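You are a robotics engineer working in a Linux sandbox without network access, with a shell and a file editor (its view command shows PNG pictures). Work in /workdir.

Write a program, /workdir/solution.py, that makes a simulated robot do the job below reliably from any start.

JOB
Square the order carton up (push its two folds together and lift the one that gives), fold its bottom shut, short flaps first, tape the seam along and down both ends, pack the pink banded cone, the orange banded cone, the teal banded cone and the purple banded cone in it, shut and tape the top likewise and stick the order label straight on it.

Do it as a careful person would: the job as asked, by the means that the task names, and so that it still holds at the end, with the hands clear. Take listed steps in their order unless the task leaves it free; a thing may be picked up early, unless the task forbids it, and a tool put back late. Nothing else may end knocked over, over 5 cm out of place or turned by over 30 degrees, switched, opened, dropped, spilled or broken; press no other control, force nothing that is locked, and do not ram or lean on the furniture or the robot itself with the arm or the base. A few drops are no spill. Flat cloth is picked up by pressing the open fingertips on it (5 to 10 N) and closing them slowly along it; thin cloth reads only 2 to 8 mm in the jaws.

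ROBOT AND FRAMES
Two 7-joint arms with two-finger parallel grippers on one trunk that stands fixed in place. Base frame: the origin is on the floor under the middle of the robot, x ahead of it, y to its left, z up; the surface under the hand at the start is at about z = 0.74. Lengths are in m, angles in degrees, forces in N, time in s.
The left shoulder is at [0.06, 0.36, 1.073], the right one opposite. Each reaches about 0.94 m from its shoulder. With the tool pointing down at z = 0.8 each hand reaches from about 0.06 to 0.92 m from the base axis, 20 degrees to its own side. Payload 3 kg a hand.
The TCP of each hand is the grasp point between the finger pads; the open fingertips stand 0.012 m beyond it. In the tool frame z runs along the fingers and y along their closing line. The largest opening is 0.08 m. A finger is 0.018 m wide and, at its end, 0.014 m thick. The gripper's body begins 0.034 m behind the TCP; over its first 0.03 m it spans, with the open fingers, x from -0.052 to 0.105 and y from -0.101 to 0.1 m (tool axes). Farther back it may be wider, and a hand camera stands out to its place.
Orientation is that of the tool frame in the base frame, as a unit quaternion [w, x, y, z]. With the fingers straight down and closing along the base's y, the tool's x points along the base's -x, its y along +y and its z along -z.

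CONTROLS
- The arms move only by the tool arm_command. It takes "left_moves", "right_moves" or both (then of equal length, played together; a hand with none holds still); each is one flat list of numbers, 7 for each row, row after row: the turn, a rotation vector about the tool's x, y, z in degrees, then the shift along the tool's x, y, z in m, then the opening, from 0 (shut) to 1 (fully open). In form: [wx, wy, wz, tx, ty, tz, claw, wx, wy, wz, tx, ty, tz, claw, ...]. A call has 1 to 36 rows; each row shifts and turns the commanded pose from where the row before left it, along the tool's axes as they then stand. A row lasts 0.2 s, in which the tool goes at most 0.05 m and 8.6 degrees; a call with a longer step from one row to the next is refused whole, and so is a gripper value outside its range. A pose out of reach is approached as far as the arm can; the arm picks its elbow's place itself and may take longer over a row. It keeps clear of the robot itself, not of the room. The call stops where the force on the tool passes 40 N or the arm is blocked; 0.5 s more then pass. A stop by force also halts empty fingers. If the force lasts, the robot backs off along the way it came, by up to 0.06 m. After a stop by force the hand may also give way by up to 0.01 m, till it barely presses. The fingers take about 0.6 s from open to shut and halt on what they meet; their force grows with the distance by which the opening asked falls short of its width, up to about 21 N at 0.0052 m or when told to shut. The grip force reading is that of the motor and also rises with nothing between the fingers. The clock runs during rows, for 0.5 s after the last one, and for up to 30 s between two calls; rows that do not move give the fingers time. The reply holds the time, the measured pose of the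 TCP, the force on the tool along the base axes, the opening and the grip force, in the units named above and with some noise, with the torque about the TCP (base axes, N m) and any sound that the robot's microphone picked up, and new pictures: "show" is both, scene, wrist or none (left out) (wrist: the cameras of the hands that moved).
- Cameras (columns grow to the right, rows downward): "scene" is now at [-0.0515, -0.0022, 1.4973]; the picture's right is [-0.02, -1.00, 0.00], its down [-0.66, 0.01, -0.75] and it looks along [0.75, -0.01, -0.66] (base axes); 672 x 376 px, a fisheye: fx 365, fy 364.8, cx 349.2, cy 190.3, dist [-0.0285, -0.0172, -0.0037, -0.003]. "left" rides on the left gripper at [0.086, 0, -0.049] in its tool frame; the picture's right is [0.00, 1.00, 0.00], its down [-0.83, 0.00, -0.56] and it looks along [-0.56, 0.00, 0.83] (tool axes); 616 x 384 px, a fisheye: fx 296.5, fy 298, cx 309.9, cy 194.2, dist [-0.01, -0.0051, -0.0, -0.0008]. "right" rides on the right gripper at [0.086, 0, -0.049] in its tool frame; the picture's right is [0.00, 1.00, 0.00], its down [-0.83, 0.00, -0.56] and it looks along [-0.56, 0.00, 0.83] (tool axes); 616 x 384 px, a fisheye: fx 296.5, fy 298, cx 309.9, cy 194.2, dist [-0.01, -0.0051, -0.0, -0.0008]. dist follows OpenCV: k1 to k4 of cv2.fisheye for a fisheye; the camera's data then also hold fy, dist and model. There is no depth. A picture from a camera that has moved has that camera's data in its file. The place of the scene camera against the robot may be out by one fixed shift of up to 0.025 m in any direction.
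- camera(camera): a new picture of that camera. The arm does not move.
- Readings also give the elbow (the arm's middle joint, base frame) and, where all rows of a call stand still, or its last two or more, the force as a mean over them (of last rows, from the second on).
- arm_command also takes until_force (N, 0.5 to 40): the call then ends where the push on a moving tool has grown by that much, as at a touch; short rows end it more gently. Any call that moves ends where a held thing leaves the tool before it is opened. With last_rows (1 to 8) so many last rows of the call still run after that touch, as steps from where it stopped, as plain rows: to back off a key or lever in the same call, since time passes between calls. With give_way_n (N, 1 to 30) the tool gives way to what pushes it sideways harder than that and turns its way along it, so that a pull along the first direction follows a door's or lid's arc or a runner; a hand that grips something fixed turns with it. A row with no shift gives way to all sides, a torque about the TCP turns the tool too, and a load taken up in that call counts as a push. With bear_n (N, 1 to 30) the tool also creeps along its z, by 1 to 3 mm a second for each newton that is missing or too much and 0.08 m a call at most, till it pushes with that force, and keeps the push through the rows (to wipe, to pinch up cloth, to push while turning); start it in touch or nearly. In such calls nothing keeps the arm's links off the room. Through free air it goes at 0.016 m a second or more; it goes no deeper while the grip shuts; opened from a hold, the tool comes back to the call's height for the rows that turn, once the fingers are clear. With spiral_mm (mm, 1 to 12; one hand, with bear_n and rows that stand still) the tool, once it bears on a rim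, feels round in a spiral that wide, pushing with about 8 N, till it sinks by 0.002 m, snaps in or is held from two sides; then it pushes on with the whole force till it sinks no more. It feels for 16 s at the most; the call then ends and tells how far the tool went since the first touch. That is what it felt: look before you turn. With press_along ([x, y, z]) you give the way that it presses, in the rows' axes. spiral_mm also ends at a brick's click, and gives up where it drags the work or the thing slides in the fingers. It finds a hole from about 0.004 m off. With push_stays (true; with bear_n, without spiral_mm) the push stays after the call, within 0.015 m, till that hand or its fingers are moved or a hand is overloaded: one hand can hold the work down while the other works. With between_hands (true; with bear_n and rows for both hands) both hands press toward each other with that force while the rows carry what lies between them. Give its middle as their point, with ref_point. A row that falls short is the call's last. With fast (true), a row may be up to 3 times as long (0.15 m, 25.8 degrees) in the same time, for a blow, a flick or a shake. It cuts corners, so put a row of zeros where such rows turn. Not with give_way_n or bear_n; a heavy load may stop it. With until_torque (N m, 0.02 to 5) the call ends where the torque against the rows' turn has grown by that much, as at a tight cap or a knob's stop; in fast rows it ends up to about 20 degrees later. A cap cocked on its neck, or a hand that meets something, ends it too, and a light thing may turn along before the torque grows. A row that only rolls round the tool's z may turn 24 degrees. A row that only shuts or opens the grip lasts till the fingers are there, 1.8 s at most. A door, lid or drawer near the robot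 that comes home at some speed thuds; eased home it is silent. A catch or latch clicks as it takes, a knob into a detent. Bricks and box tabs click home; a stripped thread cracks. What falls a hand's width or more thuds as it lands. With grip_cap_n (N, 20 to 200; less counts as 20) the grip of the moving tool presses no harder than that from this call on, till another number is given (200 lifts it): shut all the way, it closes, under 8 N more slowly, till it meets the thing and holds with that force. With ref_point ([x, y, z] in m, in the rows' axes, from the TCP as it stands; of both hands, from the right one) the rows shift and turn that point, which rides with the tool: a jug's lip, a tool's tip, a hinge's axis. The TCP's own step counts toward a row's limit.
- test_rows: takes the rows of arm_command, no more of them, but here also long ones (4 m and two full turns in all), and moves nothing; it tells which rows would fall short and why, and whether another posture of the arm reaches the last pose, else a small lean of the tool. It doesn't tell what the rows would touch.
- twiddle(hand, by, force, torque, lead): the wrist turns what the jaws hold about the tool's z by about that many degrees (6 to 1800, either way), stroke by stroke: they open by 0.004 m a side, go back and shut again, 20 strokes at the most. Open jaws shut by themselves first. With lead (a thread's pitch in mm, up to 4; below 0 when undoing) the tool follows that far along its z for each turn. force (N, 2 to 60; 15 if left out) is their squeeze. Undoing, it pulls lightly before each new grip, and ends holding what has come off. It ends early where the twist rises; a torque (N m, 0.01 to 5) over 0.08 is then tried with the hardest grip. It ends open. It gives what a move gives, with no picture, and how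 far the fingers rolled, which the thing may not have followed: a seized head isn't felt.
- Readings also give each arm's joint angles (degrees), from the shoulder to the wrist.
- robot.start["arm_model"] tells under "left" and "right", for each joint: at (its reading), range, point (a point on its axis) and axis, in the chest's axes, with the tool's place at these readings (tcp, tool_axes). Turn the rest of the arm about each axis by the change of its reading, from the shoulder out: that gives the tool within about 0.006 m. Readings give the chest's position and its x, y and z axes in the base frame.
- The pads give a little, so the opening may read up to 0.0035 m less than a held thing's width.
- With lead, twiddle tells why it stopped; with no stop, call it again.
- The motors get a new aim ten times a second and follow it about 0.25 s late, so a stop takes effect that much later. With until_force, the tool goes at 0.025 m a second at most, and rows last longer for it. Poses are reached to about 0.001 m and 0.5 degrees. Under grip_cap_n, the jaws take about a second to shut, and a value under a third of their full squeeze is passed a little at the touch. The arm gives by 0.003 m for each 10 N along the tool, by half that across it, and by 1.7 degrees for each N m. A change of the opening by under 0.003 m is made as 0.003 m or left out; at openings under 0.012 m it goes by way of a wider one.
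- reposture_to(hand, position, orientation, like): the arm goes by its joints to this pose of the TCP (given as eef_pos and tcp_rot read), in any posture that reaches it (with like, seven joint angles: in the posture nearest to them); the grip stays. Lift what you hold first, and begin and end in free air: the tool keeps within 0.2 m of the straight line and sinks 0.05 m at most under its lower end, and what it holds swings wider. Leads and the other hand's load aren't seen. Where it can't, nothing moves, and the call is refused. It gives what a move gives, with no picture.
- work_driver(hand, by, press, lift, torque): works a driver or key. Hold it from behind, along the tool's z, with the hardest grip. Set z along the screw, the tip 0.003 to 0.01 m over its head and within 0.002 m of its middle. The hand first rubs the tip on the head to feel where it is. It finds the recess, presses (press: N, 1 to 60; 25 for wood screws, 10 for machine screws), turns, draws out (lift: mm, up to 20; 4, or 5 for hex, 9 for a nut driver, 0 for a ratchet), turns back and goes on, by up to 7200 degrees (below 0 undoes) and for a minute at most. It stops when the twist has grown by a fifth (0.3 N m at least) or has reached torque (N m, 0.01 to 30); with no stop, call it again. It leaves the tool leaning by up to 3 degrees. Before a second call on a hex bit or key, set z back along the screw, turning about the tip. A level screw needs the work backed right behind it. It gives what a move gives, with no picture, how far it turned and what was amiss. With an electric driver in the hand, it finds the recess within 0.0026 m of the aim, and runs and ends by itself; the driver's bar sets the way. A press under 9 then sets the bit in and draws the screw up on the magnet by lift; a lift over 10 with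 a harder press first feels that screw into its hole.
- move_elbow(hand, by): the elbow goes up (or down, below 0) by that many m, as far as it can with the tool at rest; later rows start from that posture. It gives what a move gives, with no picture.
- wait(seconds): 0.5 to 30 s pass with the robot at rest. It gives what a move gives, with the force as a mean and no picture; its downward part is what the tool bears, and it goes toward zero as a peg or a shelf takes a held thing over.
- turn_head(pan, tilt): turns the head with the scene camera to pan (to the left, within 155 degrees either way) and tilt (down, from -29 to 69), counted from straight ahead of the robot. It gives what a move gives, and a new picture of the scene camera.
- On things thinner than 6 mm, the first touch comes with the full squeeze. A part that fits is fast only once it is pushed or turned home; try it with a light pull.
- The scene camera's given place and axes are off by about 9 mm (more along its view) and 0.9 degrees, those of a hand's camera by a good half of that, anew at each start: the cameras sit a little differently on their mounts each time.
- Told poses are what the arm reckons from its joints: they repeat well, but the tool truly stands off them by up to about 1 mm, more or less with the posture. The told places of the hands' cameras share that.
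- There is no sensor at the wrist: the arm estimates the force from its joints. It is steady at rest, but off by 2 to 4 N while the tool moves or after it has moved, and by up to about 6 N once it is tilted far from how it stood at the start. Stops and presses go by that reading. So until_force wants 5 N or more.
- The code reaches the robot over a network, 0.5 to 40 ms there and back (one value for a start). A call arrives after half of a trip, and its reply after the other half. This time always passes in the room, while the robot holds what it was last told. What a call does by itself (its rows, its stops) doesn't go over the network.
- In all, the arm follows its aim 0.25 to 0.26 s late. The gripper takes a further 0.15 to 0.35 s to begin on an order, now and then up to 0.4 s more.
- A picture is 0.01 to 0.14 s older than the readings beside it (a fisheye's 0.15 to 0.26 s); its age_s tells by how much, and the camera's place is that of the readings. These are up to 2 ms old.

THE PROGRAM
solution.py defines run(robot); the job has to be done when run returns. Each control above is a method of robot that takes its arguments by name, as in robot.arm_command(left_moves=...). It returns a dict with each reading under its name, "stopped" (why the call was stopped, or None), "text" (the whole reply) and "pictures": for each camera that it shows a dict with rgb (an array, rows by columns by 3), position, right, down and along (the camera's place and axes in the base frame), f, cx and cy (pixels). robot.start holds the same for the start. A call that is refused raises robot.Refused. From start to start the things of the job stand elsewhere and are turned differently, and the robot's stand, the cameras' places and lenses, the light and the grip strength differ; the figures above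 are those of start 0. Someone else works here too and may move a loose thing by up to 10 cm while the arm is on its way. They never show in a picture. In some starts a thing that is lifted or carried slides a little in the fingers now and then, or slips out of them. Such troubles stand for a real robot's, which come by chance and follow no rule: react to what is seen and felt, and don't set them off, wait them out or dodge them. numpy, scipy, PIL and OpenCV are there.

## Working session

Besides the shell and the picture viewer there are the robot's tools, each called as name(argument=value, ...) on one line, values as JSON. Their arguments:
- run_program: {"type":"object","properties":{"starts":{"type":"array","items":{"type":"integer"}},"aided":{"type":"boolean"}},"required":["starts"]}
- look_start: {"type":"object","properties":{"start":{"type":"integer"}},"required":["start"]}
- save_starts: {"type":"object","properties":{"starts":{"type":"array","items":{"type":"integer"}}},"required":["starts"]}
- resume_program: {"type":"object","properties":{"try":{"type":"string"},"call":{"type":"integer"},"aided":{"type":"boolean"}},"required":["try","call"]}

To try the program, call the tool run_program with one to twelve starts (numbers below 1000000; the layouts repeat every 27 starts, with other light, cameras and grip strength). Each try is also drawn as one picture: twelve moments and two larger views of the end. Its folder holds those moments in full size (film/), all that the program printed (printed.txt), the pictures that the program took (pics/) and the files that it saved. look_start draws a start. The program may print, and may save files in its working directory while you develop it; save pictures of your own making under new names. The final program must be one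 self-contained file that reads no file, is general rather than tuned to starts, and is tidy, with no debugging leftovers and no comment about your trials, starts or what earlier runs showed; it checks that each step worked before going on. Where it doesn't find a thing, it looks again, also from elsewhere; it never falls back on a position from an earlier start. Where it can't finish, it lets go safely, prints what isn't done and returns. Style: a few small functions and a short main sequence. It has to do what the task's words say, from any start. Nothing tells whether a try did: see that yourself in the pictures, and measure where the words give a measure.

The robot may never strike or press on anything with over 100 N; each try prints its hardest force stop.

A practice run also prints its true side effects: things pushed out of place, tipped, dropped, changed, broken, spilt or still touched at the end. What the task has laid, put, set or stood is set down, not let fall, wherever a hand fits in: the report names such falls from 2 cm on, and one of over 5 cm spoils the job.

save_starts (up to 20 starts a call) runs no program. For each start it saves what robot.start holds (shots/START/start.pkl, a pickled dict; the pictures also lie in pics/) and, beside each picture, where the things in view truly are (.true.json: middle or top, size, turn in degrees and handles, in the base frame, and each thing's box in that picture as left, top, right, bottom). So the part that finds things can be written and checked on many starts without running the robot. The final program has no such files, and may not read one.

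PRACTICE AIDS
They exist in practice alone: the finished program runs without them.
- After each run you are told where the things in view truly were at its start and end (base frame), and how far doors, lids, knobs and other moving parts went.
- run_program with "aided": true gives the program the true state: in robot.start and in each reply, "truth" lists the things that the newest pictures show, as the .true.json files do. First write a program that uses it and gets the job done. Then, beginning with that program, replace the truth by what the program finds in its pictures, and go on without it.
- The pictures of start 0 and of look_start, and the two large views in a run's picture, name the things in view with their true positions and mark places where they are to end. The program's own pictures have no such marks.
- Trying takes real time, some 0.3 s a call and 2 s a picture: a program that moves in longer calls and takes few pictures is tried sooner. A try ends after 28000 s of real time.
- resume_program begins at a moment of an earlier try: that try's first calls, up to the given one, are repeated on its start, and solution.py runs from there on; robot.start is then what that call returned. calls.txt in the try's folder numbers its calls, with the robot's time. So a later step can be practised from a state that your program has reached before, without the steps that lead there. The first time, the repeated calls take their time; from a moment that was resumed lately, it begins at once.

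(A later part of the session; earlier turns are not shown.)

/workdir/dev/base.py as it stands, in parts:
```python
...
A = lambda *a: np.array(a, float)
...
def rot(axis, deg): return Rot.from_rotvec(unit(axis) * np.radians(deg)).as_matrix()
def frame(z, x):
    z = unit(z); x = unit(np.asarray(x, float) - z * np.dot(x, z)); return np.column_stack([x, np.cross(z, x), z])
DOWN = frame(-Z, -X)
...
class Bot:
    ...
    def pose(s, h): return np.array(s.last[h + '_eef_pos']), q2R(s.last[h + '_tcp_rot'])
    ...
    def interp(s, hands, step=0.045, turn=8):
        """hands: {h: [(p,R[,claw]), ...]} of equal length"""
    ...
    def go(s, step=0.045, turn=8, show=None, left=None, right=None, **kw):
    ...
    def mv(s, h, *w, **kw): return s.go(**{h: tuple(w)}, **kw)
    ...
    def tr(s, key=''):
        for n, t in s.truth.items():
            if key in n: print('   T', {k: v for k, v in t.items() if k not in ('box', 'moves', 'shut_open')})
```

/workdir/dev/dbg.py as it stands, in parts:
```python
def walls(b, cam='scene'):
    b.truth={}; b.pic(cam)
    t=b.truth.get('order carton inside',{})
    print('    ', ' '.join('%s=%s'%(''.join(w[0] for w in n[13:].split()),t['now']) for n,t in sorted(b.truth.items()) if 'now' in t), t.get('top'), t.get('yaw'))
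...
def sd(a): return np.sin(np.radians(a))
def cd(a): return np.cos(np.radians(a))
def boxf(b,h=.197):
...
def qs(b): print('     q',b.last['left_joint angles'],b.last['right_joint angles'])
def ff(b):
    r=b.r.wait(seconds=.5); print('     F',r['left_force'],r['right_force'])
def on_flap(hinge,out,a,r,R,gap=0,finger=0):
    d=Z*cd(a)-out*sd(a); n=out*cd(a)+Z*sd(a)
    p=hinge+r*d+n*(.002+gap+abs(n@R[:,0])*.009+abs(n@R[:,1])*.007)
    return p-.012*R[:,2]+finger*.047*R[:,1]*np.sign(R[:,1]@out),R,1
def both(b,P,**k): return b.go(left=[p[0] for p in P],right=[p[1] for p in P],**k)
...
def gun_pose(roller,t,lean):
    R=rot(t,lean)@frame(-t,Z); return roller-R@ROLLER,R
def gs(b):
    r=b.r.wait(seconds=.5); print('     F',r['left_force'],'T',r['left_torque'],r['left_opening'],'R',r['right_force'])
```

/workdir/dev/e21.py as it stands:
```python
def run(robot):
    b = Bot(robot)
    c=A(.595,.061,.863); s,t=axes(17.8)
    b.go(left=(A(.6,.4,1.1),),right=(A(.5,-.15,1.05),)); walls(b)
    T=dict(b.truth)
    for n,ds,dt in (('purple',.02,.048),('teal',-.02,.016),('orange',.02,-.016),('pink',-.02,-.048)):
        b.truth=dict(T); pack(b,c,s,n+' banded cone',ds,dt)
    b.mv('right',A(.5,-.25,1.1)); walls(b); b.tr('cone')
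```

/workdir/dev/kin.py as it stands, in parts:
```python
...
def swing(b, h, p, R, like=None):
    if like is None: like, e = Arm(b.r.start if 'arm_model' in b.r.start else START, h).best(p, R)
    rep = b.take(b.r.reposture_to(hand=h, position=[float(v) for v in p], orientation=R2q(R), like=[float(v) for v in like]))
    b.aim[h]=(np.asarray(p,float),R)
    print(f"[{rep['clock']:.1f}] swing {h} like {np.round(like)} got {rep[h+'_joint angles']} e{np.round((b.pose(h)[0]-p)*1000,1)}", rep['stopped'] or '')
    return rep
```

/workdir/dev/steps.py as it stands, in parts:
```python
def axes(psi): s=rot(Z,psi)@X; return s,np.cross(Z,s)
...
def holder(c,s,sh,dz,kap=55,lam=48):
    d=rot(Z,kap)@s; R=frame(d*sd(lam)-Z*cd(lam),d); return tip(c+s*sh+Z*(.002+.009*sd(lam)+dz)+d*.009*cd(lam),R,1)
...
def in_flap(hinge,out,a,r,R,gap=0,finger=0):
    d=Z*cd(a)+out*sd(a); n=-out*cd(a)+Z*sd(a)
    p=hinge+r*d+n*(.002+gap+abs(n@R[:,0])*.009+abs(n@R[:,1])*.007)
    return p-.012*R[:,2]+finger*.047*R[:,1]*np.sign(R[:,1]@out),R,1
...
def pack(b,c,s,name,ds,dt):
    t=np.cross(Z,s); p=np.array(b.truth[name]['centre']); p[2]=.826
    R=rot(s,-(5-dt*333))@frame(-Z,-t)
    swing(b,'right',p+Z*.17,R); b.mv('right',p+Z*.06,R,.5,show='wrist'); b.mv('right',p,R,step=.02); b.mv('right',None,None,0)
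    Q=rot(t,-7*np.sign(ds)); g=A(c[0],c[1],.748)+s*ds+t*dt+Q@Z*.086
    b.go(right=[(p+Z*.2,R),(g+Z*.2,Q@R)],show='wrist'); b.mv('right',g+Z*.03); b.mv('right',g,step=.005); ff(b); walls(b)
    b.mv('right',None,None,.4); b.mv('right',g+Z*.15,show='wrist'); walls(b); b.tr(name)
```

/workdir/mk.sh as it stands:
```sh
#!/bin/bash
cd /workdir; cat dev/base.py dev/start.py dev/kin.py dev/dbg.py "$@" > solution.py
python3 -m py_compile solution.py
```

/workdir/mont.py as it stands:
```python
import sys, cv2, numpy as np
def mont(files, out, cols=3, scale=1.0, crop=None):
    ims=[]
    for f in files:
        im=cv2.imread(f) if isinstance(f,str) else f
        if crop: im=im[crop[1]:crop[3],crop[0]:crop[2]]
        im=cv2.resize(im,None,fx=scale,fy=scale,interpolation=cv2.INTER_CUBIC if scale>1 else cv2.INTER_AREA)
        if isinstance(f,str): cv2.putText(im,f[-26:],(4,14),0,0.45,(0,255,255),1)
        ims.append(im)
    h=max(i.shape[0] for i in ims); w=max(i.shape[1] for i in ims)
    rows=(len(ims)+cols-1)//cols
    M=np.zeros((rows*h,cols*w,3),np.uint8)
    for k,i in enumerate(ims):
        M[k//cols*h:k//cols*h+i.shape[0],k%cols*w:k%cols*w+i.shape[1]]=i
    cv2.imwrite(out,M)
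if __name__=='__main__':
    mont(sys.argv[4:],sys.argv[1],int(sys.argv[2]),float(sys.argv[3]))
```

resume_program(try="034_start16", call=251, aided=true)

```text
start 16: the program ran to its end; ended at 390 s after 52 calls; force stops 2, the hardest at 61 N; side effects: order cone is still touched; order cone was dropped, not set down; order cone was dropped, not set down; teal banded cone was let fall 11 cm into its place; purple banded cone was let fall 16 cm into its place; picture: runs/035_start16/film.png
truly, at the start (base frame, m): pink banded cone middle [0.682, -0.276, 0.787], turned -107.0 degrees; order carton inside top [0.6, 0.175, 0.818], turned -90.0 degrees; orange banded cone middle [0.563, -0.308, 0.787], turned 139.0 degrees; teal banded cone middle [0.482, -0.264, 0.787], turned 120.0 degrees; purple banded cone middle [0.495, -0.177, 0.787], turned -10.0 degrees; order label middle [0.765, -0.175, 0.815], turned -90.0 degrees; order carton left wall middle [0.655, 0.205, 0.748], turned to 2.0 degrees (shut 90.0, open 0.0); order carton left bottom flap middle [0.56, 0.205, 0.748], turned to 0.0 degrees (shut 90.0, open 0.0); order carton front bottom flap middle [0.556, 0.175, 0.742], turned to 0.0 degrees (shut 90.0, open 0.0); order carton back wall middle [0.655, 0.025, 0.751], turned to 178.0 degrees (shut 90.0, open 0.0); order carton back bottom flap middle [0.556, 0.025, 0.751], turned to 0.0 degrees (shut 90.0, open 0.0); order carton left top flap middle [0.75, 0.205, 0.748], turned to 0.0 degrees (shut 90.0, open 0.0); order carton front top flap middle [0.754, 0.175, 0.742], turned to 0.0 degrees (shut 90.0, open 0.0); order carton right wall middle [0.655, -0.005, 0.744], turned to 2.0 degrees (shut 90.0, open 0.0);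 order carton right bottom flap middle [0.56, -0.005, 0.744], turned to -0.0 degrees (shut 90.0, open 0.0); order carton back top flap middle [0.754, 0.025, 0.751], turned to 0.0 degrees (shut 90.0, open 0.0)
truly, at the end (base frame, m): order carton middle [0.572, 0.134, 0.802], turned 18.0 degrees; pink banded cone middle [0.494, -0.249, 1.058], turned -108.0 degrees; order carton inside top [0.595, 0.061, 0.748], turned 18.0 degrees; orange banded cone middle [0.564, -0.308, 0.787], turned 139.0 degrees; teal banded cone middle [0.61, -0.375, 0.758], turned 15.0 degrees; purple banded cone middle [0.523, -0.318, 0.759], turned 14.0 degrees; order label middle [0.765, -0.175, 0.815], turned -90.0 degrees; order carton front top flap middle [0.563, 0.163, 0.886], turned to -52.8 degrees (shut 90.0, open 0.0); order carton back top flap middle [0.628, -0.042, 0.886], turned to -53.1 degrees (shut 90.0, open 0.0); red tape gun middle [0.644, 0.385, 0.769], turned 2.0 degrees; order carton left top flap middle [0.465, 0.019, 0.883], turned to -52.2 degrees (shut 90.0, open 0.0); order carton right top flap middle [0.726, 0.102, 0.883], turned to -52.0 degrees (shut 90.0, open 0.0); order carton back wall middle [0.619, -0.013, 0.802], turned to 90.2 degrees (shut 90.0, open 0.0); order carton left wall middle [0.494, 0.028, 0.802], turned to 89.8 degrees (shut 90.0, open 0.0); order carton right wall middle [0.697, 0.093, 0.802], turned to 89.8 degrees (shut 90.0, open 0.0); label feeder middle [0.791, -0.175, 0.777], turned -90.0 degrees
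truly, parts that move: order carton left wall turns from 90 (shut) to 0 (open) degrees: 2 at the start, 2 to 89.8 on the way, 89.8 at the end; order carton left bottom flap turns from 90 (shut) to 0 (open) degrees: 0 at the start, 0 to 89.9 on the way, 89.9 at the end; order carton front bottom flap turns from 90 (shut) to 0 (open) degrees: 0 at the start, 0 to 90.3 on the way, 90.2 at the end; order carton back wall turns from 90 (shut) to 0 (open) degrees: 178 at the start, 90.2 to 178 on the way, 90.2 at the end; order carton back bottom flap turns from 90 (shut) to 0 (open) degrees: 0 at the start, 0 to 90.3 on the way, 90.1 at the end; order carton left top flap turns from 90 (shut) to 0 (open) degrees: 0 at the start, -100 to 0 on the way, -52.2 at the end; order carton front top flap turns from 90 (shut) to 0 (open) degrees: 0 at the start, -101.6 to 6.7 on the way, -52.8 at the end; order carton right wall turns from 90 (shut) to 0 (open) degrees: 2 at the start, 2 to 89.8 on the way, 89.8 at the end
e[-0.6  0.6  0.6] a0.7 F[-2.   0.5  0.6] o0.0319 g0.0  
[371.5] r p[0.6079 0.0471 0.9837] e[-1.1 -1.6  0.3] a0.6 F[-0.2  0.5  1.6] o0.0319 g0.2  
     bbf=90.1 btf=-53.1 bw=90.2 ftf=-52.8 ltf=-52.2 lw=89.8 rbf=89.9 rtf=-52.0 rw=89.8 [0.595, 0.061, 0.748] 18.0
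   T {'name': 'orange banded cone', 'centre': [0.564, -0.308, 0.787], 'size': [0.046, 0.044, 0.095], 'yaw': 139.0, 'tilt': 0, 'foot_top_z': [0.74, 0.835]}
[373.7] swing right like [ 12.  17.  -0. 108. -26.  55. -80.] got [11.5, 17.4, 1.1, 108.0, -25.9, 55.5, -80.5] e[0.  1.1 0.1] 
[375.6] r p[ 0.6829 -0.2762  0.8862] e[ 0.9 -0.2  0.2] a0.3 F[-0.2  0.2  1.1] o0.0401 g0.2  
[376.7] r p[ 0.6821 -0.2758  0.8264] e[0.1 0.2 0.4] a0.2 F[-0.5 -0.2  1.3] o0.0401 g0.0  
[377.8] r p[ 0.682  -0.2758  0.8259] e[ 0.   0.2 -0.1] a0.2 F[-0.9  0.2  0.7] o0.0319 g29.7  
[380.8] r p[0.6004 0.0121 1.0334] e[-0.2 -0.3  0. ] a0.2 F[-0.4 -0.8 -0.4] o0.0319 g29.7  
[382.1] r p[0.6013 0.0123 0.8639] e[ 0.7 -0.1  0.5] a0.3 F[-2.2  0.7 -1.4] o0.0319 g30.2  
[383.8] r p[0.6001 0.0125 0.8326] e[-0.5  0.1 -0.8] a0.3 F[ 0.4  0.2 -0.4] o0.0319 g30.3  
     F [-0.2, -1.7, 0.6] [0.7, 0.7, -0.2]
     bbf=90.1 btf=-53.1 bw=90.2 fbf=90.2 lbf=89.9 ltf=-52.2 lw=89.8 rbf=89.9 rw=89.8 [0.595, 0.061, 0.748] 18.0
[386.5] r p[0.6011 0.0126 0.8332] e[ 0.5  0.2 -0.2] a0.3 F[1.  0.8 0.7] o0.0325 g2.0  
[387.8] r p[0.6    0.0127 0.9833] e[-0.6  0.3 -0.1] a0.3 F[-0.2 -2.2 -1.7] o0.0325 g1.9  
     bbf=90.1 btf=-53.1 bw=90.2 ftf=-52.8 lbf=89.9 ltf=-52.2 lw=89.8 rtf=-52.0 rw=89.8 [0.595, 0.061, 0.748] 18.0
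   T {'name': 'pink banded cone', 'centre': [0.594, 0.014, 0.942], 'size': [0.046, 0.044, 0.095], 'yaw': -108.0, 'tilt': 11, 'foot_top_z': [0.891, 0.994]}
[389.8] r p[ 0.4997 -0.2498  1.0994] e[-0.3  0.2 -0.6] a0.4 F[ 0.7  1.5 -1.4] o0.0325 g1.6  
     btf=-53.1 bw=90.2 ftf=-52.8 ltf=-52.2 lw=89.8 rtf=-52.0 rw=89.8 [0.595, 0.061, 0.748] 18.0
   T {'name': 'pink banded cone', 'centre': [0.494, -0.249, 1.058], 'size': [0.046, 0.044, 0.095], 'yaw': -108.0, 'tilt': 10, 'foot_top_z': [1.007, 1.11]}
   T {'name': 'orange banded cone', 'centre': [0.564, -0.308, 0.787], 'size': [0.046, 0.044, 0.095], 'yaw': 139.0, 'tilt': 0, 'foot_top_z': [0.74, 0.835]}
   T {'name': 'teal banded cone', 'centre': [0.61, -0.375, 0.758], 'size': [0.046, 0.044, 0.095], 'yaw': 15.0, 'tilt': 95, 'foot_top_z': [0.726, 0.791]}
   T {'name': 'purple banded cone', 'centre': [0.523, -0.318, 0.759], 'size': [0.046, 0.044, 0.095], 'yaw': 14.0, 'tilt': 95, 'foot_top_z': [0.724, 0.794]}
```

```bash
cd /workdir; grep -v '^\[' runs/035_start16/printed.txt | cut -c1-170 | head -16; grep -m3 'g[23][0-9]' runs/035_start16/printed.txt | cut -c1-150; f=($(ls runs/035_start16/pics/*right.png)); python3 mont.py v/a.png 2 1 ${f[0]} ${f[1]} ${f[5]} ${f[11]}
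```

```text
     bbf=90.1 btf=-53.0 bw=90.2 ftf=-53.1 ltf=-52.4 lw=89.8 rtf=-52.1 rw=89.8 [0.595, 0.061, 0.748] 18.0
     F [-0.1, -0.7, 0.0] [-1.8, 0.9, -0.7]
     bbf=90.1 bw=90.2 fbf=90.2 ftf=-53.1 lbf=89.9 lw=89.8 rbf=89.9 rtf=-52.1 rw=89.8 [0.595, 0.061, 0.748] 18.0
     btf=-53.0 bw=90.2 fbf=90.2 ftf=-53.1 ltf=-52.4 lw=89.8 rbf=89.9 rtf=-52.1 rw=89.8 [0.595, 0.061, 0.748] 18.0
   T {'name': 'purple banded cone', 'centre': [0.594, 0.111, 0.945], 'size': [0.046, 0.044, 0.095], 'yaw': -10.0, 'tilt': 7, 'foot_top_z': [0.894, 0.996]}
     F [0.6, -0.9, 0.1] [-1.3, -0.8, 0.9]
     bbf=90.1 btf=-53.0 bw=90.2 fbf=90.2 ftf=-53.1 lbf=89.9 lw=89.8 rbf=89.9 rw=89.8 [0.595, 0.061, 0.748] 18.0
     btf=-53.0 bw=90.2 fbf=90.2 ftf=-53.1 lbf=89.9 ltf=-52.4 lw=89.8 rtf=-52.1 rw=89.8 [0.595, 0.061, 0.748] 18.0
   T {'name': 'teal banded cone', 'centre': [0.575, 0.073, 0.945], 'size': [0.046, 0.044, 0.095], 'yaw': 122.0, 'tilt': 7, 'foot_top_z': [0.894, 0.995]}
     F [-0.5, 0.2, 0.1] [-0.3, 1.2, 2.0]
     bbf=90.1 btf=-53.1 bw=90.2 fbf=90.2 ftf=-52.8 lbf=89.9 lw=89.8 rbf=89.9 rw=89.8 [0.595, 0.061, 0.748] 18.0
     bbf=90.1 btf=-53.1 bw=90.2 ftf=-52.8 ltf=-52.2 lw=89.8 rbf=89.9 rtf=-52.0 rw=89.8 [0.595, 0.061, 0.748] 18.0
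   T {'name': 'orange banded cone', 'centre': [0.564, -0.308, 0.787], 'size': [0.046, 0.044, 0.095], 'yaw': 139.0, 'tilt': 0, 'foot_top_z': [0.74, 0.835]}
     F [-0.2, -1.7, 0.6] [0.7, 0.7, -0.2]
     bbf=90.1 btf=-53.1 bw=90.2 fbf=90.2 lbf=89.9 ltf=-52.2 lw=89.8 rbf=89.9 rw=89.8 [0.595, 0.061, 0.748] 18.0
     bbf=90.1 btf=-53.1 bw=90.2 ftf=-52.8 lbf=89.9 ltf=-52.2 lw=89.8 rtf=-52.0 rw=89.8 [0.595, 0.061, 0.748] 18.0
[329.5] r p[ 0.4948 -0.1772  0.8261] e[-0.2 -0.2  0.1] a0.2 F[-2.4  1.2  0.8] o0.0329 g30.0  
[332.4] r p[0.5894 0.1098 1.0339] e[0.  0.2 0.5] a0.2 F[-1.8  1.3 -1.8] o0.0329 g29.8  
[333.8] r p[0.5897 0.1096 0.8647] e[ 0.3 -0.   1.3] a0.2 F[-1.7  0.2 -0.9] o0.0329 g30.5  
```

View /workdir/v/a.png

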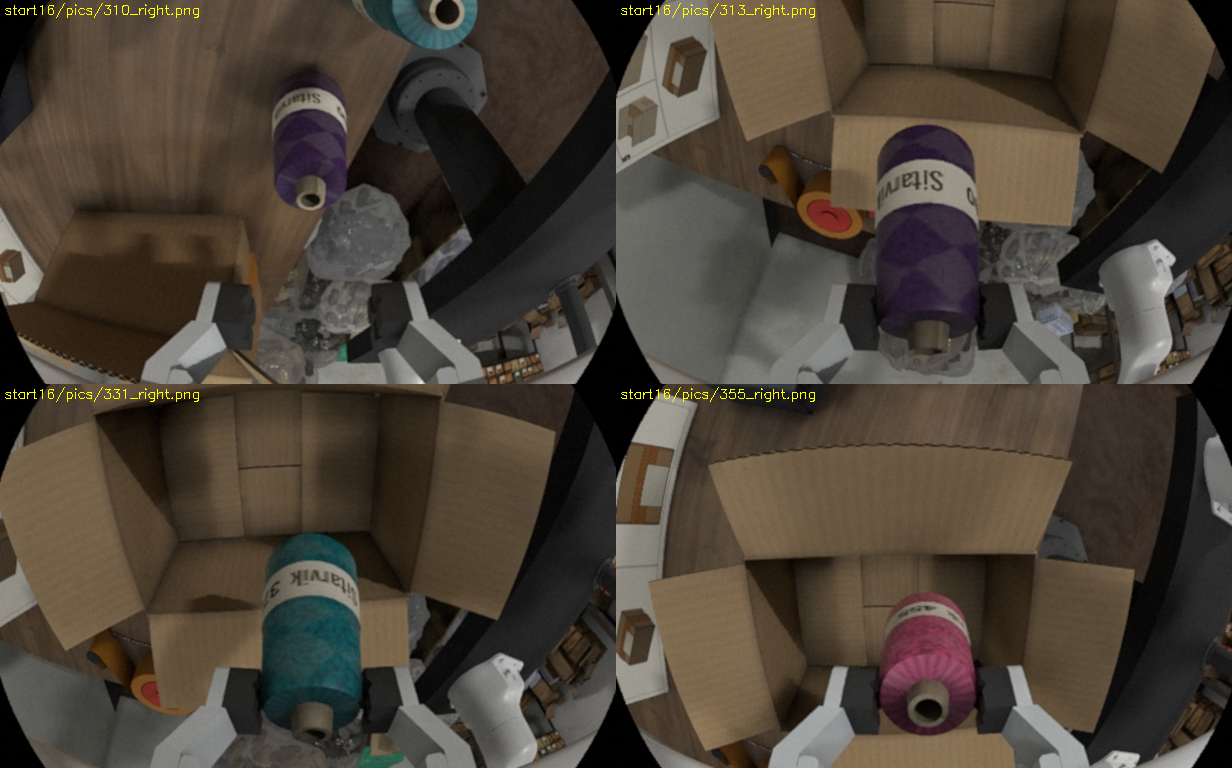

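```bash
cd /workdir; sed -i "s/b.mv('right',p+Z\*.06,R,.5,show='wrist')/b.mv('right',p+Z*.06,R,.8)/; s/b.mv('right',None,None,.4); b.mv('right',g+Z\*.15,show='wrist')/b.mv('right',None,None,.56); b.mv('right',g+Z*.15,show='wrist')/; s/(g+Z\*.2,Q@R)\],show='wrist')/(g+Z*.2,Q@R)])/" dev/steps.py
cat >> dev/steps.py <<'E'
def edge(hinge,out,a,R,gap=0,finger=0,below=.008):
    p=hinge+.075*(Z*cd(a)-out*sd(a))+out*(.002+gap+abs(out@R[:,0])*.009+abs(out@R[:,1])*.007)-Z*below
    return p-.012*R[:,2]+finger*.047*R[:,1]*np.sign(R[:,1]@out),R,1
def raise_short(b,c,s):
    t=np.cross(Z,s); RL=rot(t,5)@frame(-Z,t*cd(20)+s*sd(20)); RR=rot(Z,180)@RL
    def at(a,gap=0,dz=0): return edge(c+s*.107+Z*(dz-.004),s,a,RL,gap,1),edge(c-s*.107+Z*(dz-.004),-s,a,RR,gap,1)
    l,r=at(-53,.012,.1); swing(b,'left',*l[:2]); swing(b,'right',*r[:2]); both(b,[at(-53,.012,.1),at(-53,.012),at(-53)],step=.02)
    for aa in ((-45,-35),(-25,-15,0)): both(b,[at(a) for a in aa],step=.01); ff(b); walls(b)
    def at(a,gap=0,dz=0):
        r=np.interp(a,(0,90,170),(.062,.04,.033))
        return on_flap(c+s*.107+Z*(dz-.004),s,a,r,RL,gap,1),on_flap(c-s*.107+Z*(dz-.004),-s,a,r,RR,gap,1)
    both(b,[at(a) for a in (15,30,45,60,75,90,105,120,135,145,155)],step=.02); ff(b); walls(b)
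    both(b,[at(a) for a in (140,120,90)]+[at(90,.1)],step=.02); walls(b)
E
cat >> dev/e21.py <<'E'
    c,s,t=boxf(b,.125)
    raise_short(b,c,s); b.tr('cone')
E
./mk.sh dev/steps.py dev/e21.py
```

```text
(no output)
```

resume_program(try="034_start16", call=251, aided=true)

```text
start 16: the program crashed; ended at 390 s after 54 calls; force stops 0; side effects: none; picture: runs/036_start16/film.png
truly, at the start (base frame, m): pink banded cone middle [0.682, -0.276, 0.787], turned -107.0 degrees; order carton inside top [0.6, 0.175, 0.818], turned -90.0 degrees; orange banded cone middle [0.563, -0.308, 0.787], turned 139.0 degrees; teal banded cone middle [0.482, -0.264, 0.787], turned 120.0 degrees; purple banded cone middle [0.495, -0.177, 0.787], turned -10.0 degrees; order label middle [0.765, -0.175, 0.815], turned -90.0 degrees; order carton left wall middle [0.655, 0.205, 0.748], turned to 2.0 degrees (shut 90.0, open 0.0); order carton left bottom flap middle [0.56, 0.205, 0.748], turned to 0.0 degrees (shut 90.0, open 0.0); order carton front bottom flap middle [0.556, 0.175, 0.742], turned to 0.0 degrees (shut 90.0, open 0.0); order carton back wall middle [0.655, 0.025, 0.751], turned to 178.0 degrees (shut 90.0, open 0.0); order carton back bottom flap middle [0.556, 0.025, 0.751], turned to 0.0 degrees (shut 90.0, open 0.0); order carton left top flap middle [0.75, 0.205, 0.748], turned to 0.0 degrees (shut 90.0, open 0.0); order carton front top flap middle [0.754, 0.175, 0.742], turned to 0.0 degrees (shut 90.0, open 0.0); order carton right wall middle [0.655, -0.005, 0.744], turned to 2.0 degrees (shut 90.0, open 0.0); order carton right bottom flap middle [0.56, -0.005, 0.744], turned to -0.0 degrees (shut 90.0, open 0.0); order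 carton back top flap middle [0.754, 0.025, 0.751], turned to 0.0 degrees (shut 90.0, open 0.0)
truly, at the end (base frame, m): order carton middle [0.572, 0.134, 0.802], turned 18.0 degrees; pink banded cone middle [0.596, 0.011, 0.793], turned -107.0 degrees; order carton inside top [0.595, 0.061, 0.748], turned 18.0 degrees; orange banded cone middle [0.612, 0.05, 0.793], turned 139.0 degrees; teal banded cone middle [0.577, 0.073, 0.793], turned 120.0 degrees; purple banded cone middle [0.593, 0.112, 0.793], turned -10.0 degrees; order label middle [0.765, -0.175, 0.815], turned -90.0 degrees; order carton front top flap middle [0.563, 0.163, 0.886], turned to -53.1 degrees (shut 90.0, open 0.0); order carton back top flap middle [0.628, -0.042, 0.886], turned to -52.9 degrees (shut 90.0, open 0.0); red tape gun middle [0.644, 0.385, 0.769], turned 2.0 degrees; order carton left top flap middle [0.465, 0.019, 0.882], turned to -52.3 degrees (shut 90.0, open 0.0); order carton right top flap middle [0.726, 0.102, 0.883], turned to -52.1 degrees (shut 90.0, open 0.0); order carton back wall middle [0.619, -0.013, 0.802], turned to 90.2 degrees (shut 90.0, open 0.0); order carton left wall middle [0.494, 0.028, 0.802], turned to 89.8 degrees (shut 90.0, open 0.0); order carton right wall middle [0.697, 0.093, 0.802], turned to 89.8 degrees (shut 90.0, open 0.0); label feeder middle [0.791, -0.175, 0.777], turned -90.0 degrees
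truly, parts that move: order carton left wall turns from 90 (shut) to 0 (open) degrees: 2 at the start, 2 to 89.8 on the way, 89.8 at the end; order carton left bottom flap turns from 90 (shut) to 0 (open) degrees: 0 at the start, 0 to 89.9 on the way, 89.9 at the end; order carton front bottom flap turns from 90 (shut) to 0 (open) degrees: 0 at the start, 0 to 90.2 on the way, 90.2 at the end; order carton back wall turns from 90 (shut) to 0 (open) degrees: 178 at the start, 90.2 to 178 on the way, 90.2 at the end; order carton back bottom flap turns from 90 (shut) to 0 (open) degrees: 0 at the start, 0 to 90.1 on the way, 90.1 at the end; order carton left top flap turns from 90 (shut) to 0 (open) degrees: 0 at the start, -52.4 to 0 on the way, -52.3 at the end; order carton front top flap turns from 90 (shut) to 0 (open) degrees: 0 at the start, -53.1 to 0 on the way, -53.1 at the end; order carton right wall turns from 90 (shut) to 0 (open) degrees: 2 at the start, 2 to 89.8 on the way, 89.8 at the end
] 18.0
[385.5] r p[0.6011 0.0117 0.8338] e[ 0.5 -0.7  0.4] a0.1 F[ 0.1 -1.3  0.7] o0.0448 g0.1  
[386.9] r p[0.5997 0.0121 0.9833] e[-0.9 -0.3 -0.1] a0.1 F[-1.4  0.4 -1.1] o0.0448 g0.1  
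     bbf=90.1 btf=-52.9 bw=90.2 ftf=-53.1 lbf=89.9 ltf=-52.3 lw=89.8 rtf=-52.1 rw=89.8 [0.595, 0.061, 0.748] 18.0
   T {'name': 'pink banded cone', 'centre': [0.596, 0.011, 0.793], 'size': [0.046, 0.044, 0.095], 'yaw': -107.0, 'tilt': 8, 'foot_top_z': [0.741, 0.844]}
[389.6] r p[ 0.4995 -0.2486  1.1005] e[-0.5  1.4  0.5] a0.1 F[-1.8  1.6 -0.7] o0.0448 g0.1  
     btf=-52.9 bw=90.2 ftf=-53.1 ltf=-52.3 lw=89.8 rtf=-52.1 rw=89.8 [0.595, 0.061, 0.748] 18.0
   T {'name': 'pink banded cone', 'centre': [0.596, 0.011, 0.793], 'size': [0.046, 0.044, 0.095], 'yaw': -107.0, 'tilt': 8, 'foot_top_z': [0.741, 0.844]}
   T {'name': 'orange banded cone', 'centre': [0.612, 0.05, 0.793], 'size': [0.046, 0.044, 0.095], 'yaw': 139.0, 'tilt': 8, 'foot_top_z': [0.742, 0.844]}
   T {'name': 'teal banded cone', 'centre': [0.577, 0.073, 0.793], 'size': [0.046, 0.044, 0.095], 'yaw': 120.0, 'tilt': 7, 'foot_top_z': [0.742, 0.843]}
   T {'name': 'purple banded cone', 'centre': [0.593, 0.112, 0.793], 'size': [0.046, 0.044, 0.095], 'yaw': -10.0, 'tilt': 7, 'foot_top_z': [0.742, 0.844]}
     btf=-52.9 bw=90.2 ftf=-53.1 ltf=-52.3 lw=89.8 rtf=-52.1 rw=89.8 [0.595, 0.061, 0.748] 18.0
     box [0.5955 0.0605 0.865 ] 17.8
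Traceback (most recent call last):
  File "solution.py", line 231, in run
    raise_short(b,c,s); b.tr('cone')
    ~~~~~~~~~~~^^^^^^^
  File "solution.py", line 215, in raise_short
    l,r=at(-53,.012,.1); swing(b,'left',*l[:2]); swing(b,'right',*r[:2]); both(b,[at(-53,.012,.1),at(-53,.012),at(-53)],step=.02)
                         ~~~~~^^^^^^^^^^^^^^^^^
  File "solution.py", line 107, in swing
    rep = b.take(b.r.reposture_to(hand=h, position=[float(v) for v in p], orientation=R2q(R), like=[float(v) for v in like]))
                 ~~~~~~~~~~~~~~~~^^^^^^^^^^^^^^^^^^^^^^^^^^^^^^^^^^^^^^^^^^^^^^^^^^^^^^^^^^^^^^^^^^^^^^^^^^^^^^^^^^^^^^^^^^^
Refused: it found no way there; nothing moved
```

```bash
cd /workdir; grep -v '^\[' runs/036_start16/printed.txt | cut -c1-170 | head -21; f=($(ls runs/036_start16/pics/*right.png)); python3 mont.py v/a.png 2 1 ${f[1]} ${f[3]} runs/036_start16/film/{09,11}*
```

```text
     bbf=90.1 btf=-53.0 bw=90.2 ftf=-53.1 lbf=89.9 ltf=-52.4 lw=89.8 rtf=-52.1 [0.595, 0.061, 0.748] 18.0
     F [0.2, -1.5, 0.5] [-1.1, 0.5, -0.1]
     bbf=90.1 bw=90.2 fbf=90.2 ftf=-53.1 lbf=89.9 lw=89.8 rbf=89.9 rtf=-52.1 rw=89.8 [0.595, 0.061, 0.748] 18.0
     btf=-53.0 bw=90.2 fbf=90.2 ftf=-53.1 ltf=-52.3 lw=89.8 rbf=89.9 rtf=-52.1 rw=89.8 [0.595, 0.061, 0.748] 18.0
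   T {'name': 'purple banded cone', 'centre': [0.593, 0.112, 0.793], 'size': [0.046, 0.044, 0.095], 'yaw': -10.0, 'tilt': 7, 'foot_top_z': [0.742, 0.844]}
     F [-0.3, 0.2, -0.1] [-1.0, 0.7, 1.3]
     bbf=90.1 btf=-53.0 bw=90.2 fbf=90.2 ftf=-53.1 lbf=89.9 lw=89.8 rbf=89.9 rw=89.8 [0.595, 0.061, 0.748] 18.0
     btf=-53.0 bw=90.2 fbf=90.2 ftf=-53.1 lbf=89.9 ltf=-52.3 lw=89.8 rtf=-52.1 rw=89.8 [0.595, 0.061, 0.748] 18.0
   T {'name': 'teal banded cone', 'centre': [0.577, 0.073, 0.793], 'size': [0.046, 0.044, 0.095], 'yaw': 120.0, 'tilt': 7, 'foot_top_z': [0.743, 0.843]}
     F [-0.2, -0.2, -0.1] [-0.7, -0.1, -1.3]
     bbf=90.1 btf=-53.0 bw=90.2 fbf=90.2 ftf=-53.1 lbf=89.9 lw=89.8 rbf=89.9 rw=89.8 [0.595, 0.061, 0.748] 18.0
     bbf=90.1 btf=-53.0 bw=90.2 ftf=-53.1 ltf=-52.3 lw=89.8 rbf=89.9 rtf=-52.1 rw=89.8 [0.595, 0.061, 0.748] 18.0
   T {'name': 'orange banded cone', 'centre': [0.612, 0.05, 0.793], 'size': [0.046, 0.044, 0.095], 'yaw': 139.0, 'tilt': 8, 'foot_top_z': [0.742, 0.844]}
     F [0.0, -0.4, 0.2] [0.3, -1.4, 0.1]
     bbf=90.1 btf=-53.0 bw=90.2 fbf=90.2 lbf=89.9 ltf=-52.3 lw=89.8 rbf=89.9 rw=89.8 [0.595, 0.061, 0.748] 18.0
     bbf=90.1 btf=-52.9 bw=90.2 ftf=-53.1 lbf=89.9 ltf=-52.3 lw=89.8 rtf=-52.1 rw=89.8 [0.595, 0.061, 0.748] 18.0
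   T {'name': 'pink banded cone', 'centre': [0.596, 0.011, 0.793], 'size': [0.046, 0.044, 0.095], 'yaw': -107.0, 'tilt': 8, 'foot_top_z': [0.741, 0.844]}
     btf=-52.9 bw=90.2 ftf=-53.1 ltf=-52.3 lw=89.8 rtf=-52.1 rw=89.8 [0.595, 0.061, 0.748] 18.0
   T {'name': 'pink banded cone', 'centre': [0.596, 0.011, 0.793], 'size': [0.046, 0.044, 0.095], 'yaw': -107.0, 'tilt': 8, 'foot_top_z': [0.741, 0.844]}
   T {'name': 'orange banded cone', 'centre': [0.612, 0.05, 0.793], 'size': [0.046, 0.044, 0.095], 'yaw': 139.0, 'tilt': 8, 'foot_top_z': [0.742, 0.844]}
   T {'name': 'teal banded cone', 'centre': [0.577, 0.073, 0.793], 'size': [0.046, 0.044, 0.095], 'yaw': 120.0, 'tilt': 7, 'foot_top_z': [0.742, 0.843]}
```

View /workdir/v/a.png

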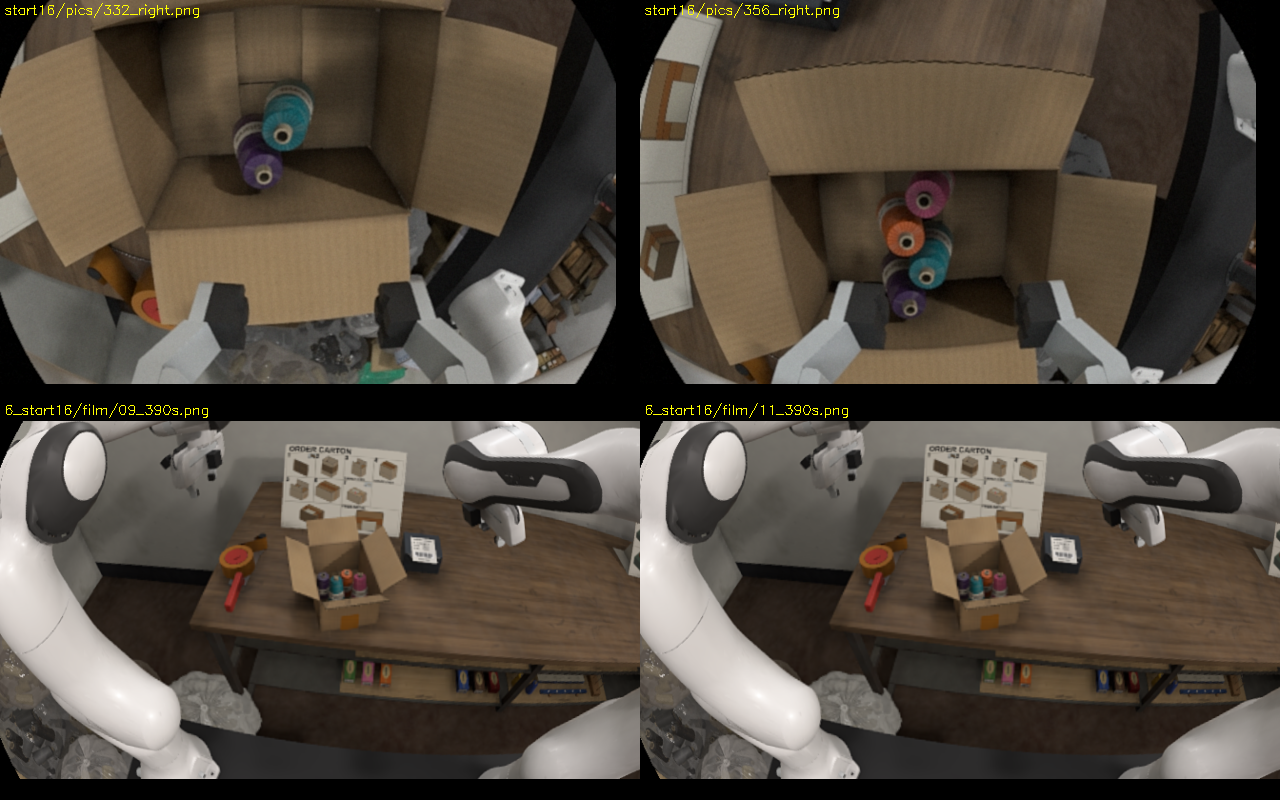

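```bash
cd /workdir; grep -n 'reposture' runs/036_start16/calls.txt | sed -n '28,44p' | tr '\n' ' '; python3 - <<'E'
s=open('dev/steps.py').read()
s=s[:s.index('def edge(')]
s+='''
def splay_short(b,c,s):
    t=np.cross(Z,s); RL=rot(t,5)@frame(-Z,t*cd(20)+s*sd(20)); RR=rot(Z,180)@RL
    def at(a,gap=0,dz=0): return in_flap(c+s*.107+Z*(dz-.004),s,a,.058,RL,gap,1),in_flap(c-s*.107+Z*(dz-.004),-s,a,.058,RR,gap,1)
    l,r=at(0,.01,.07); swing(b,'left',*l[:2]); swing(b,'right',*r[:2]); both(b,[at(0,.01,.07),at(0,.01)],step=.02)
    both(b,[at(a) for a in range(15,61,15)],step=.02); ff(b); walls(b)
    both(b,[at(a) for a in (40,20)]+[at(20,.01,.08)],step=.02); walls(b)
def out_flap(hinge,out,a,r,R,gap=0,finger=0):
    lean=np.degrees(np.arcsin(-R[:,2]@out))
    return on_flap(hinge,out,a,r,R,gap+(.075-r)*np.tan(np.radians(max(0,-a-lean))),finger)
def close_short(b,c,s,a0):
    t=np.cross(Z,s); RL=rot(t,5)@frame(-Z,t*cd(20)+s*sd(20)); RR=rot(Z,180)@RL
    def at(a,gap=0,dz=0):
        r=np.interp(a,(0,90,170),(.058,.04,.033))
        return out_flap(c+s*.107+Z*(dz-.004),s,a,r,RL,gap,1),out_flap(c-s*.107+Z*(dz-.004),-s,a,r,RR,gap,1)
    l,r=at(a0,.012,.06); swing(b,'left',*l[:2]); swing(b,'right',*r[:2])
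    both(b,[at(a0,.012,.06),at(a0,.012)])
    both(b,[at(a) for a in np.linspace(a0,155,14)],step=.02); ff(b); walls(b)
    both(b,[at(a) for a in (140,120,90)]+[at(90,.1)],step=.02); walls(b)
def close_long(b,c,s,a0):
    t=np.cross(Z,s); RL=frame(-Z*sd(63)-t*cd(63),t); RR=rot(Z,180)@RL
    def at(a,gap=0,dz=0):
        r=np.interp(a,(0,90),(.058,.042))
        return out_flap(c+t*.077+Z*dz,t,a,r,RL,gap),out_flap(c-t*.077+Z*dz,-t,a,r,RR,gap)
    b.go(left=(b.pose('left')[0]+t*.12+Z*.05,),right=(b.pose('right')[0]-t*.12+Z*.05,))
    l,r=at(a0,.015,.1); swing(b,'left',*l[:2]); swing(b,'right',*r[:2])
    both(b,[at(a0,.015)])
    both(b,[at(a) for a in np.linspace(a0,0,6)],step=.02); walls(b)
    both(b,[at(a) for a in np.linspace(15,90,6)]+[at(90,-.008)],step=.02); ff(b); walls(b)
    both(b,[at(a) for a in (75,60)]+[at(45,.04,.08)],step=.02)
def side_pin(c,s,dz,lam=25):
    t=np.cross(Z,s); return holder(c-t*.058,s,0,dz,90,lam)
def tape(b,c,s,near=-15,far=52):
    t=np.cross(Z,s); g=lambda x,z,l,y=0: gun_pose(c+s*x+t*y+Z*z,t,l)
    swing(b,'left',*g(-.06,.06,0,.17))
    b.go(left=[g(-.14,.02,near,.1),g(-.135,-.055,near)]); b.mv('left',*g(-.114,-.055,near),step=.01); gs(b)
    b.mv('left',*g(-.114,-.003,near),step=.005); gs(b)
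    b.go(left=[g(-.106-.009*cd(a),.009*sd(a),near) for a in (30,60,90)]+[g(-.08,.009,near)],step=.005); gs(b); walls(b)
    p=b.aim['right'][0]; b.go(right=[(p+Z*.03,),side_pin(c,s,.03)]); b.mv('right',*side_pin(c,s,-.012),step=.01); ff(b); qs(b)
    b.go(left=[g(0,.009,15),g(.09,.009,35),g(.105,.009,42)],step=.008); gs(b); walls(b)
    b.go(left=[g(.105+.009*sd(a),.009*cd(a),42+(far-42)*a/90) for a in (30,60,90)]+[g(.113,-.055,far)],step=.005); gs(b); qs(b); walls(b)
    b.mv('left',*g(.114,-.055,36),turn=3); gs(b)
    b.mv('left',*g(.135,-.055,40),step=.005); gs(b)
    b.mv('left',*g(.135,.05,25),step=.01); gs(b); walls(b)
    b.mv('right',*side_pin(c,s,.08))
'''
open('dev/steps.py','w').write(s)
E
cat > dev/e22.py <<'E'
def run(robot):
    b = Bot(robot)
    c=A(.595,.061,.863); s,t=axes(17.8)
    b.go(left=(b.aim['left'][0]+t*.1,),right=(b.aim['right'][0]-t*.1,))
    splay_short(b,c,s)
    b.go(left=(A(.6,.4,1.1),),right=(A(.5,-.15,1.05),)); walls(b)
    T=dict(b.truth)
    for n,ds,dt in (('purple',.02,.048),('teal',-.02,.016),('orange',.02,-.016),('pink',-.02,-.048)):
        b.truth=dict(T); pack(b,c,s,n+' banded cone',ds,dt)
    b.mv('right',A(.5,-.25,1.1)); c,s,t=boxf(b,.125)
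    close_short(b,c,s,-25); c,s,t=boxf(b,.125); b.tr('cone')
    close_long(b,c,s,-53); c,s,t=boxf(b,.125)
    b.go(left=(A(.55,.38,1.1),))
    swing(b,'right',*holder(c,s,.05,.1)[:2]); b.mv('right',*holder(c,s,.05,.055)); b.mv('right',*holder(c,s,.05,-.012),step=.01); ff(b); c,s,t=boxf(b,.125)
    swing(b,'left',A(.55,.38,1.0),DOWN)
    G=rot(Z,2); p=A(.6125,.3665,.77)
    b.mv('left',p+Z*.06,G@DOWN,.8); b.mv('left',p,G@DOWN,.8); b.mv('left',None,None,0); b.mv('left',p+Z*.25,None); gs(b)
    tape(b,c,s)
    b.mv('right',A(.5,-.2,1.1))
    b.mv('left',*gun_pose(c+t*.2+Z*.08,t,0)); swing(b,'left',p+Z*.25,G@DOWN); b.mv('left',p+Z*.02,G@DOWN); b.mv('left',p,G@DOWN,step=.005); b.mv('left',None,None,.8); b.mv('left',p+Z*.25,None,1); walls(b)
E
./mk.sh dev/steps.py dev/e22.py; grep -n '' runs/034_start16/calls.txt | sed -n '236,243p'
```

```text
236:236 301.9 s reposture_to
237:237 303.4 s arm_command
238:238 305.3 s arm_command
239:239 306.3 s wait
240:240 306.4 s camera
241:241 308.9 s arm_command
242:242 308.9 s camera
243:243 310.1 s arm_command
```

resume_program(try="034_start16", call=242, aided=true)

```text
start 16: the program ran to its end; ended at 496 s after 128 calls; force stops 7, the hardest at 50 N; side effects: none; picture: runs/037_start16/film.png
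truly, at the start (base frame, m): pink banded cone middle [0.682, -0.276, 0.787], turned -107.0 degrees; order carton inside top [0.6, 0.175, 0.818], turned -90.0 degrees; orange banded cone middle [0.563, -0.308, 0.787], turned 139.0 degrees; teal banded cone middle [0.482, -0.264, 0.787], turned 120.0 degrees; purple banded cone middle [0.495, -0.177, 0.787], turned -10.0 degrees; order label middle [0.765, -0.175, 0.815], turned -90.0 degrees; order carton left wall middle [0.655, 0.205, 0.748], turned to 2.0 degrees (shut 90.0, open 0.0); order carton left bottom flap middle [0.56, 0.205, 0.748], turned to 0.0 degrees (shut 90.0, open 0.0); order carton front bottom flap middle [0.556, 0.175, 0.742], turned to 0.0 degrees (shut 90.0, open 0.0); order carton back wall middle [0.655, 0.025, 0.751], turned to 178.0 degrees (shut 90.0, open 0.0); order carton back bottom flap middle [0.556, 0.025, 0.751], turned to 0.0 degrees (shut 90.0, open 0.0); order carton left top flap middle [0.75, 0.205, 0.748], turned to 0.0 degrees (shut 90.0, open 0.0); order carton front top flap middle [0.754, 0.175, 0.742], turned to 0.0 degrees (shut 90.0, open 0.0); order carton right wall middle [0.655, -0.005, 0.744], turned to 2.0 degrees (shut 90.0, open 0.0); order carton right bottom flap middle [0.56, -0.005, 0.744], turned to -0.0 degrees (shut 90.0, open 0.0); order carton back top flap middle [0.754, 0.025, 0.751], turned to 0.0 degrees (shut 90.0, open 0.0)
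truly, at the end (base frame, m): order carton middle [0.504, 0.376, 0.803], turned 20.0 degrees; order carton inside top [0.531, 0.304, 0.748], turned 20.0 degrees; order label middle [0.765, -0.175, 0.815], turned -90.0 degrees; order carton right top flap middle [0.595, 0.328, 0.863], turned to 84.4 degrees (shut 90.0, open 0.0); order carton front top flap middle [0.5, 0.386, 0.9], turned to -15.9 degrees (shut 90.0, open 0.0); order carton back top flap middle [0.56, 0.224, 0.9], turned to -12.3 degrees (shut 90.0, open 0.0); order carton right wall middle [0.631, 0.341, 0.802], turned to 89.8 degrees (shut 90.0, open 0.0); order carton left top flap middle [0.466, 0.28, 0.867], turned to 78.4 degrees (shut 90.0, open 0.0); red tape gun middle [0.666, 0.414, 0.82], turned 27.0 degrees; order carton back wall middle [0.557, 0.232, 0.802], turned to 90.2 degrees (shut 90.0, open 0.0); order carton left wall middle [0.431, 0.267, 0.802], turned to 89.8 degrees (shut 90.0, open 0.0); label feeder middle [0.791, -0.175, 0.777], turned -90.0 degrees
truly, parts that move: order carton left wall turns from 90 (shut) to 0 (open) degrees: 2 at the start, 2 to 90 on the way, 89.8 at the end; order carton left bottom flap turns from 90 (shut) to 0 (open) degrees: 0 at the start, 0 to 89.9 on the way, 89.7 at the end; order carton front bottom flap turns from 90 (shut) to 0 (open) degrees: 0 at the start, 0 to 90.3 on the way, 89.9 at the end; order carton back wall turns from 90 (shut) to 0 (open) degrees: 178 at the start, 90 to 178 on the way, 90.2 at the end; order carton back bottom flap turns from 90 (shut) to 0 (open) degrees: 0 at the start, 0 to 90.3 on the way, 89.9 at the end; order carton left top flap turns from 90 (shut) to 0 (open) degrees: 0 at the start, -59.2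 to 146.7 on the way, 78.4 at the end; order carton front top flap turns from 90 (shut) to 0 (open) degrees: 0 at the start, -101.6 to 6.7 on the way, -15.9 at the end; order carton right wall turns from 90 (shut) to 0 (open) degrees: 2 at the start, 2 to 90 on the way, 89.8 at the end
0.5969 0.0895 0.871 ] e[0.3 0.2 1.3] a0.6 F[-0.5  1.8  2. ] o0.08 g0.0  
     F [3.2, 1.3, -3.2] [0.1, 2.1, 2.2]
     q [-7.4, -8.6, 12.3, 156.2, 99.2, 86.3, 16.9] [44.1, 36.5, -7.7, 100.1, 44.9, 37.7, 89.1]
[463.3] l p[0.7835 0.1511 1.0322] e[-10.  -10.    0.9] a4.3 F[-29.7  -5.3  -0.5] o0.0422 g29.7  
     F [1.3, 2.6, 5.7] T [-0.61, 2.53, -0.83] 0.041 R [8.9, 3.3, -14.8]
     bbf=89.9 btf=-22.2 bw=90.2 ftf=-4.5 lbf=89.7 ltf=98.9 lw=89.8 rtf=103.5 rw=89.8 None None
[469.5] l p[0.8265 0.1634 0.9509] e[-0.8 -0.6  2.8] a2.0 F[1.3 2.8 5.5] o0.0262 g30.3  
     F [0.9, 2.9, 5.1] T [-0.25, 1.35, -0.15] 0.0262 R [-3.6, 1.2, 2.5]
     q [-6.7, 61.9, 11.1, 63.7, 84.1, 82.1, 108.9] [44.2, 36.6, -7.7, 99.9, 44.8, 37.9, 89.3]
     bbf=90.0 btf=-22.5 bw=90.2 ftf=-4.5 lbf=89.7 ltf=95.7 lw=89.8 rtf=129.3 rw=89.8 None None
[472.3] l p[0.7844 0.16   0.9759] e[-1.2 -0.4 -0.7] a0.6 F[ 0.   1.5 -2. ] o0.026 g29.9  
     F [-0.1, 1.6, -2.0] T [0.05, 0.57, -0.07] 0.0258 R [-4.5, 1.0, 2.3]
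[475.2] l p[0.8155 0.1621 0.9711] e[-2.4 -1.1  0.5] a1.2 F[-2.5  0.9  1.9] o0.0258 g30.0  
     F [-2.6, 0.9, 1.9] T [-0.15, 0.92, -0.19] 0.0258 R [-1.5, 2.0, 2.1]
[479.6] l p[0.773  0.1595 1.0942] e[-0.4  0.1  0.3] a0.2 F[ 3.6  1.9 -4. ] o0.0219 g29.8  
     F [3.5, 1.8, -3.9] T [0.17, -0.09, -0.19] 0.0219 R [-3.0, 1.5, 2.5]
     bbf=89.9 btf=-22.0 bw=90.2 ftf=-4.5 lbf=89.7 ltf=99.3 lw=89.8 rtf=84.7 [0.619, 0.141, 0.748] 3.0
[481.8] r p[0.5967 0.0888 0.962 ] e[ 0.1 -0.5  0.3] a0.5 F[-2.4  0.9 -0.3] o0.08 g0.0  
[483.9] r p[ 0.4999 -0.2017  1.0975] e[-0.1 -1.7 -2.5] a0.8 F[-2.9  1.6 -0.6] o0.08 g0.0  
[485.9] l p[0.5418 0.3398 1.127 ] e[-0.4 -0.7  0. ] a0.3 F[ 4.1  0.1 -3.4] o0.0219 g29.9  
[488.7] swing left like [ -1.   4.  -0. 122.   0.  55.   1.] got [-6.7, 4.3, 6.1, 120.9, -0.7, 55.6, 2.0] e[ 0.   0.2 -0.4] 
[490.2] l p[0.6145 0.3674 0.9013] e[  2.    0.9 111.3] a0.4 F[ 0.4 -1.1 -1.1] o0.0219 g29.7 stopped in row 5 (left hand): the force on the tool passed its limit at 40 N (the readings are from after the  
[491.9] l p[0.6168 0.373  0.8988] e[  4.3   6.5 128.8] a3.7 F[-0.9  0.1  3. ] o0.022 g30.1 stopped in row 7 (left hand): the force on the tool passed its limit at 50 N (the readings are from after the  
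[494.6] l p[0.6176 0.3724 0.9003] e[ 0.8 -0.6  1.5] a0.2 F[ 2.1 -2.2  2.7] o0.0636 g0.0  
[495.7] l p[0.6113 0.367  1.0179] e[-1.2  0.5 -2.1] a0.5 F[-0.5 -0.1  0. ] o0.0796 g0.0  
     btf=-12.3 bw=90.2 fbf=89.9 ftf=-15.9 ltf=78.4 rbf=89.7 rtf=84.4 rw=89.8 [0.531, 0.304, 0.748] 20.0
```

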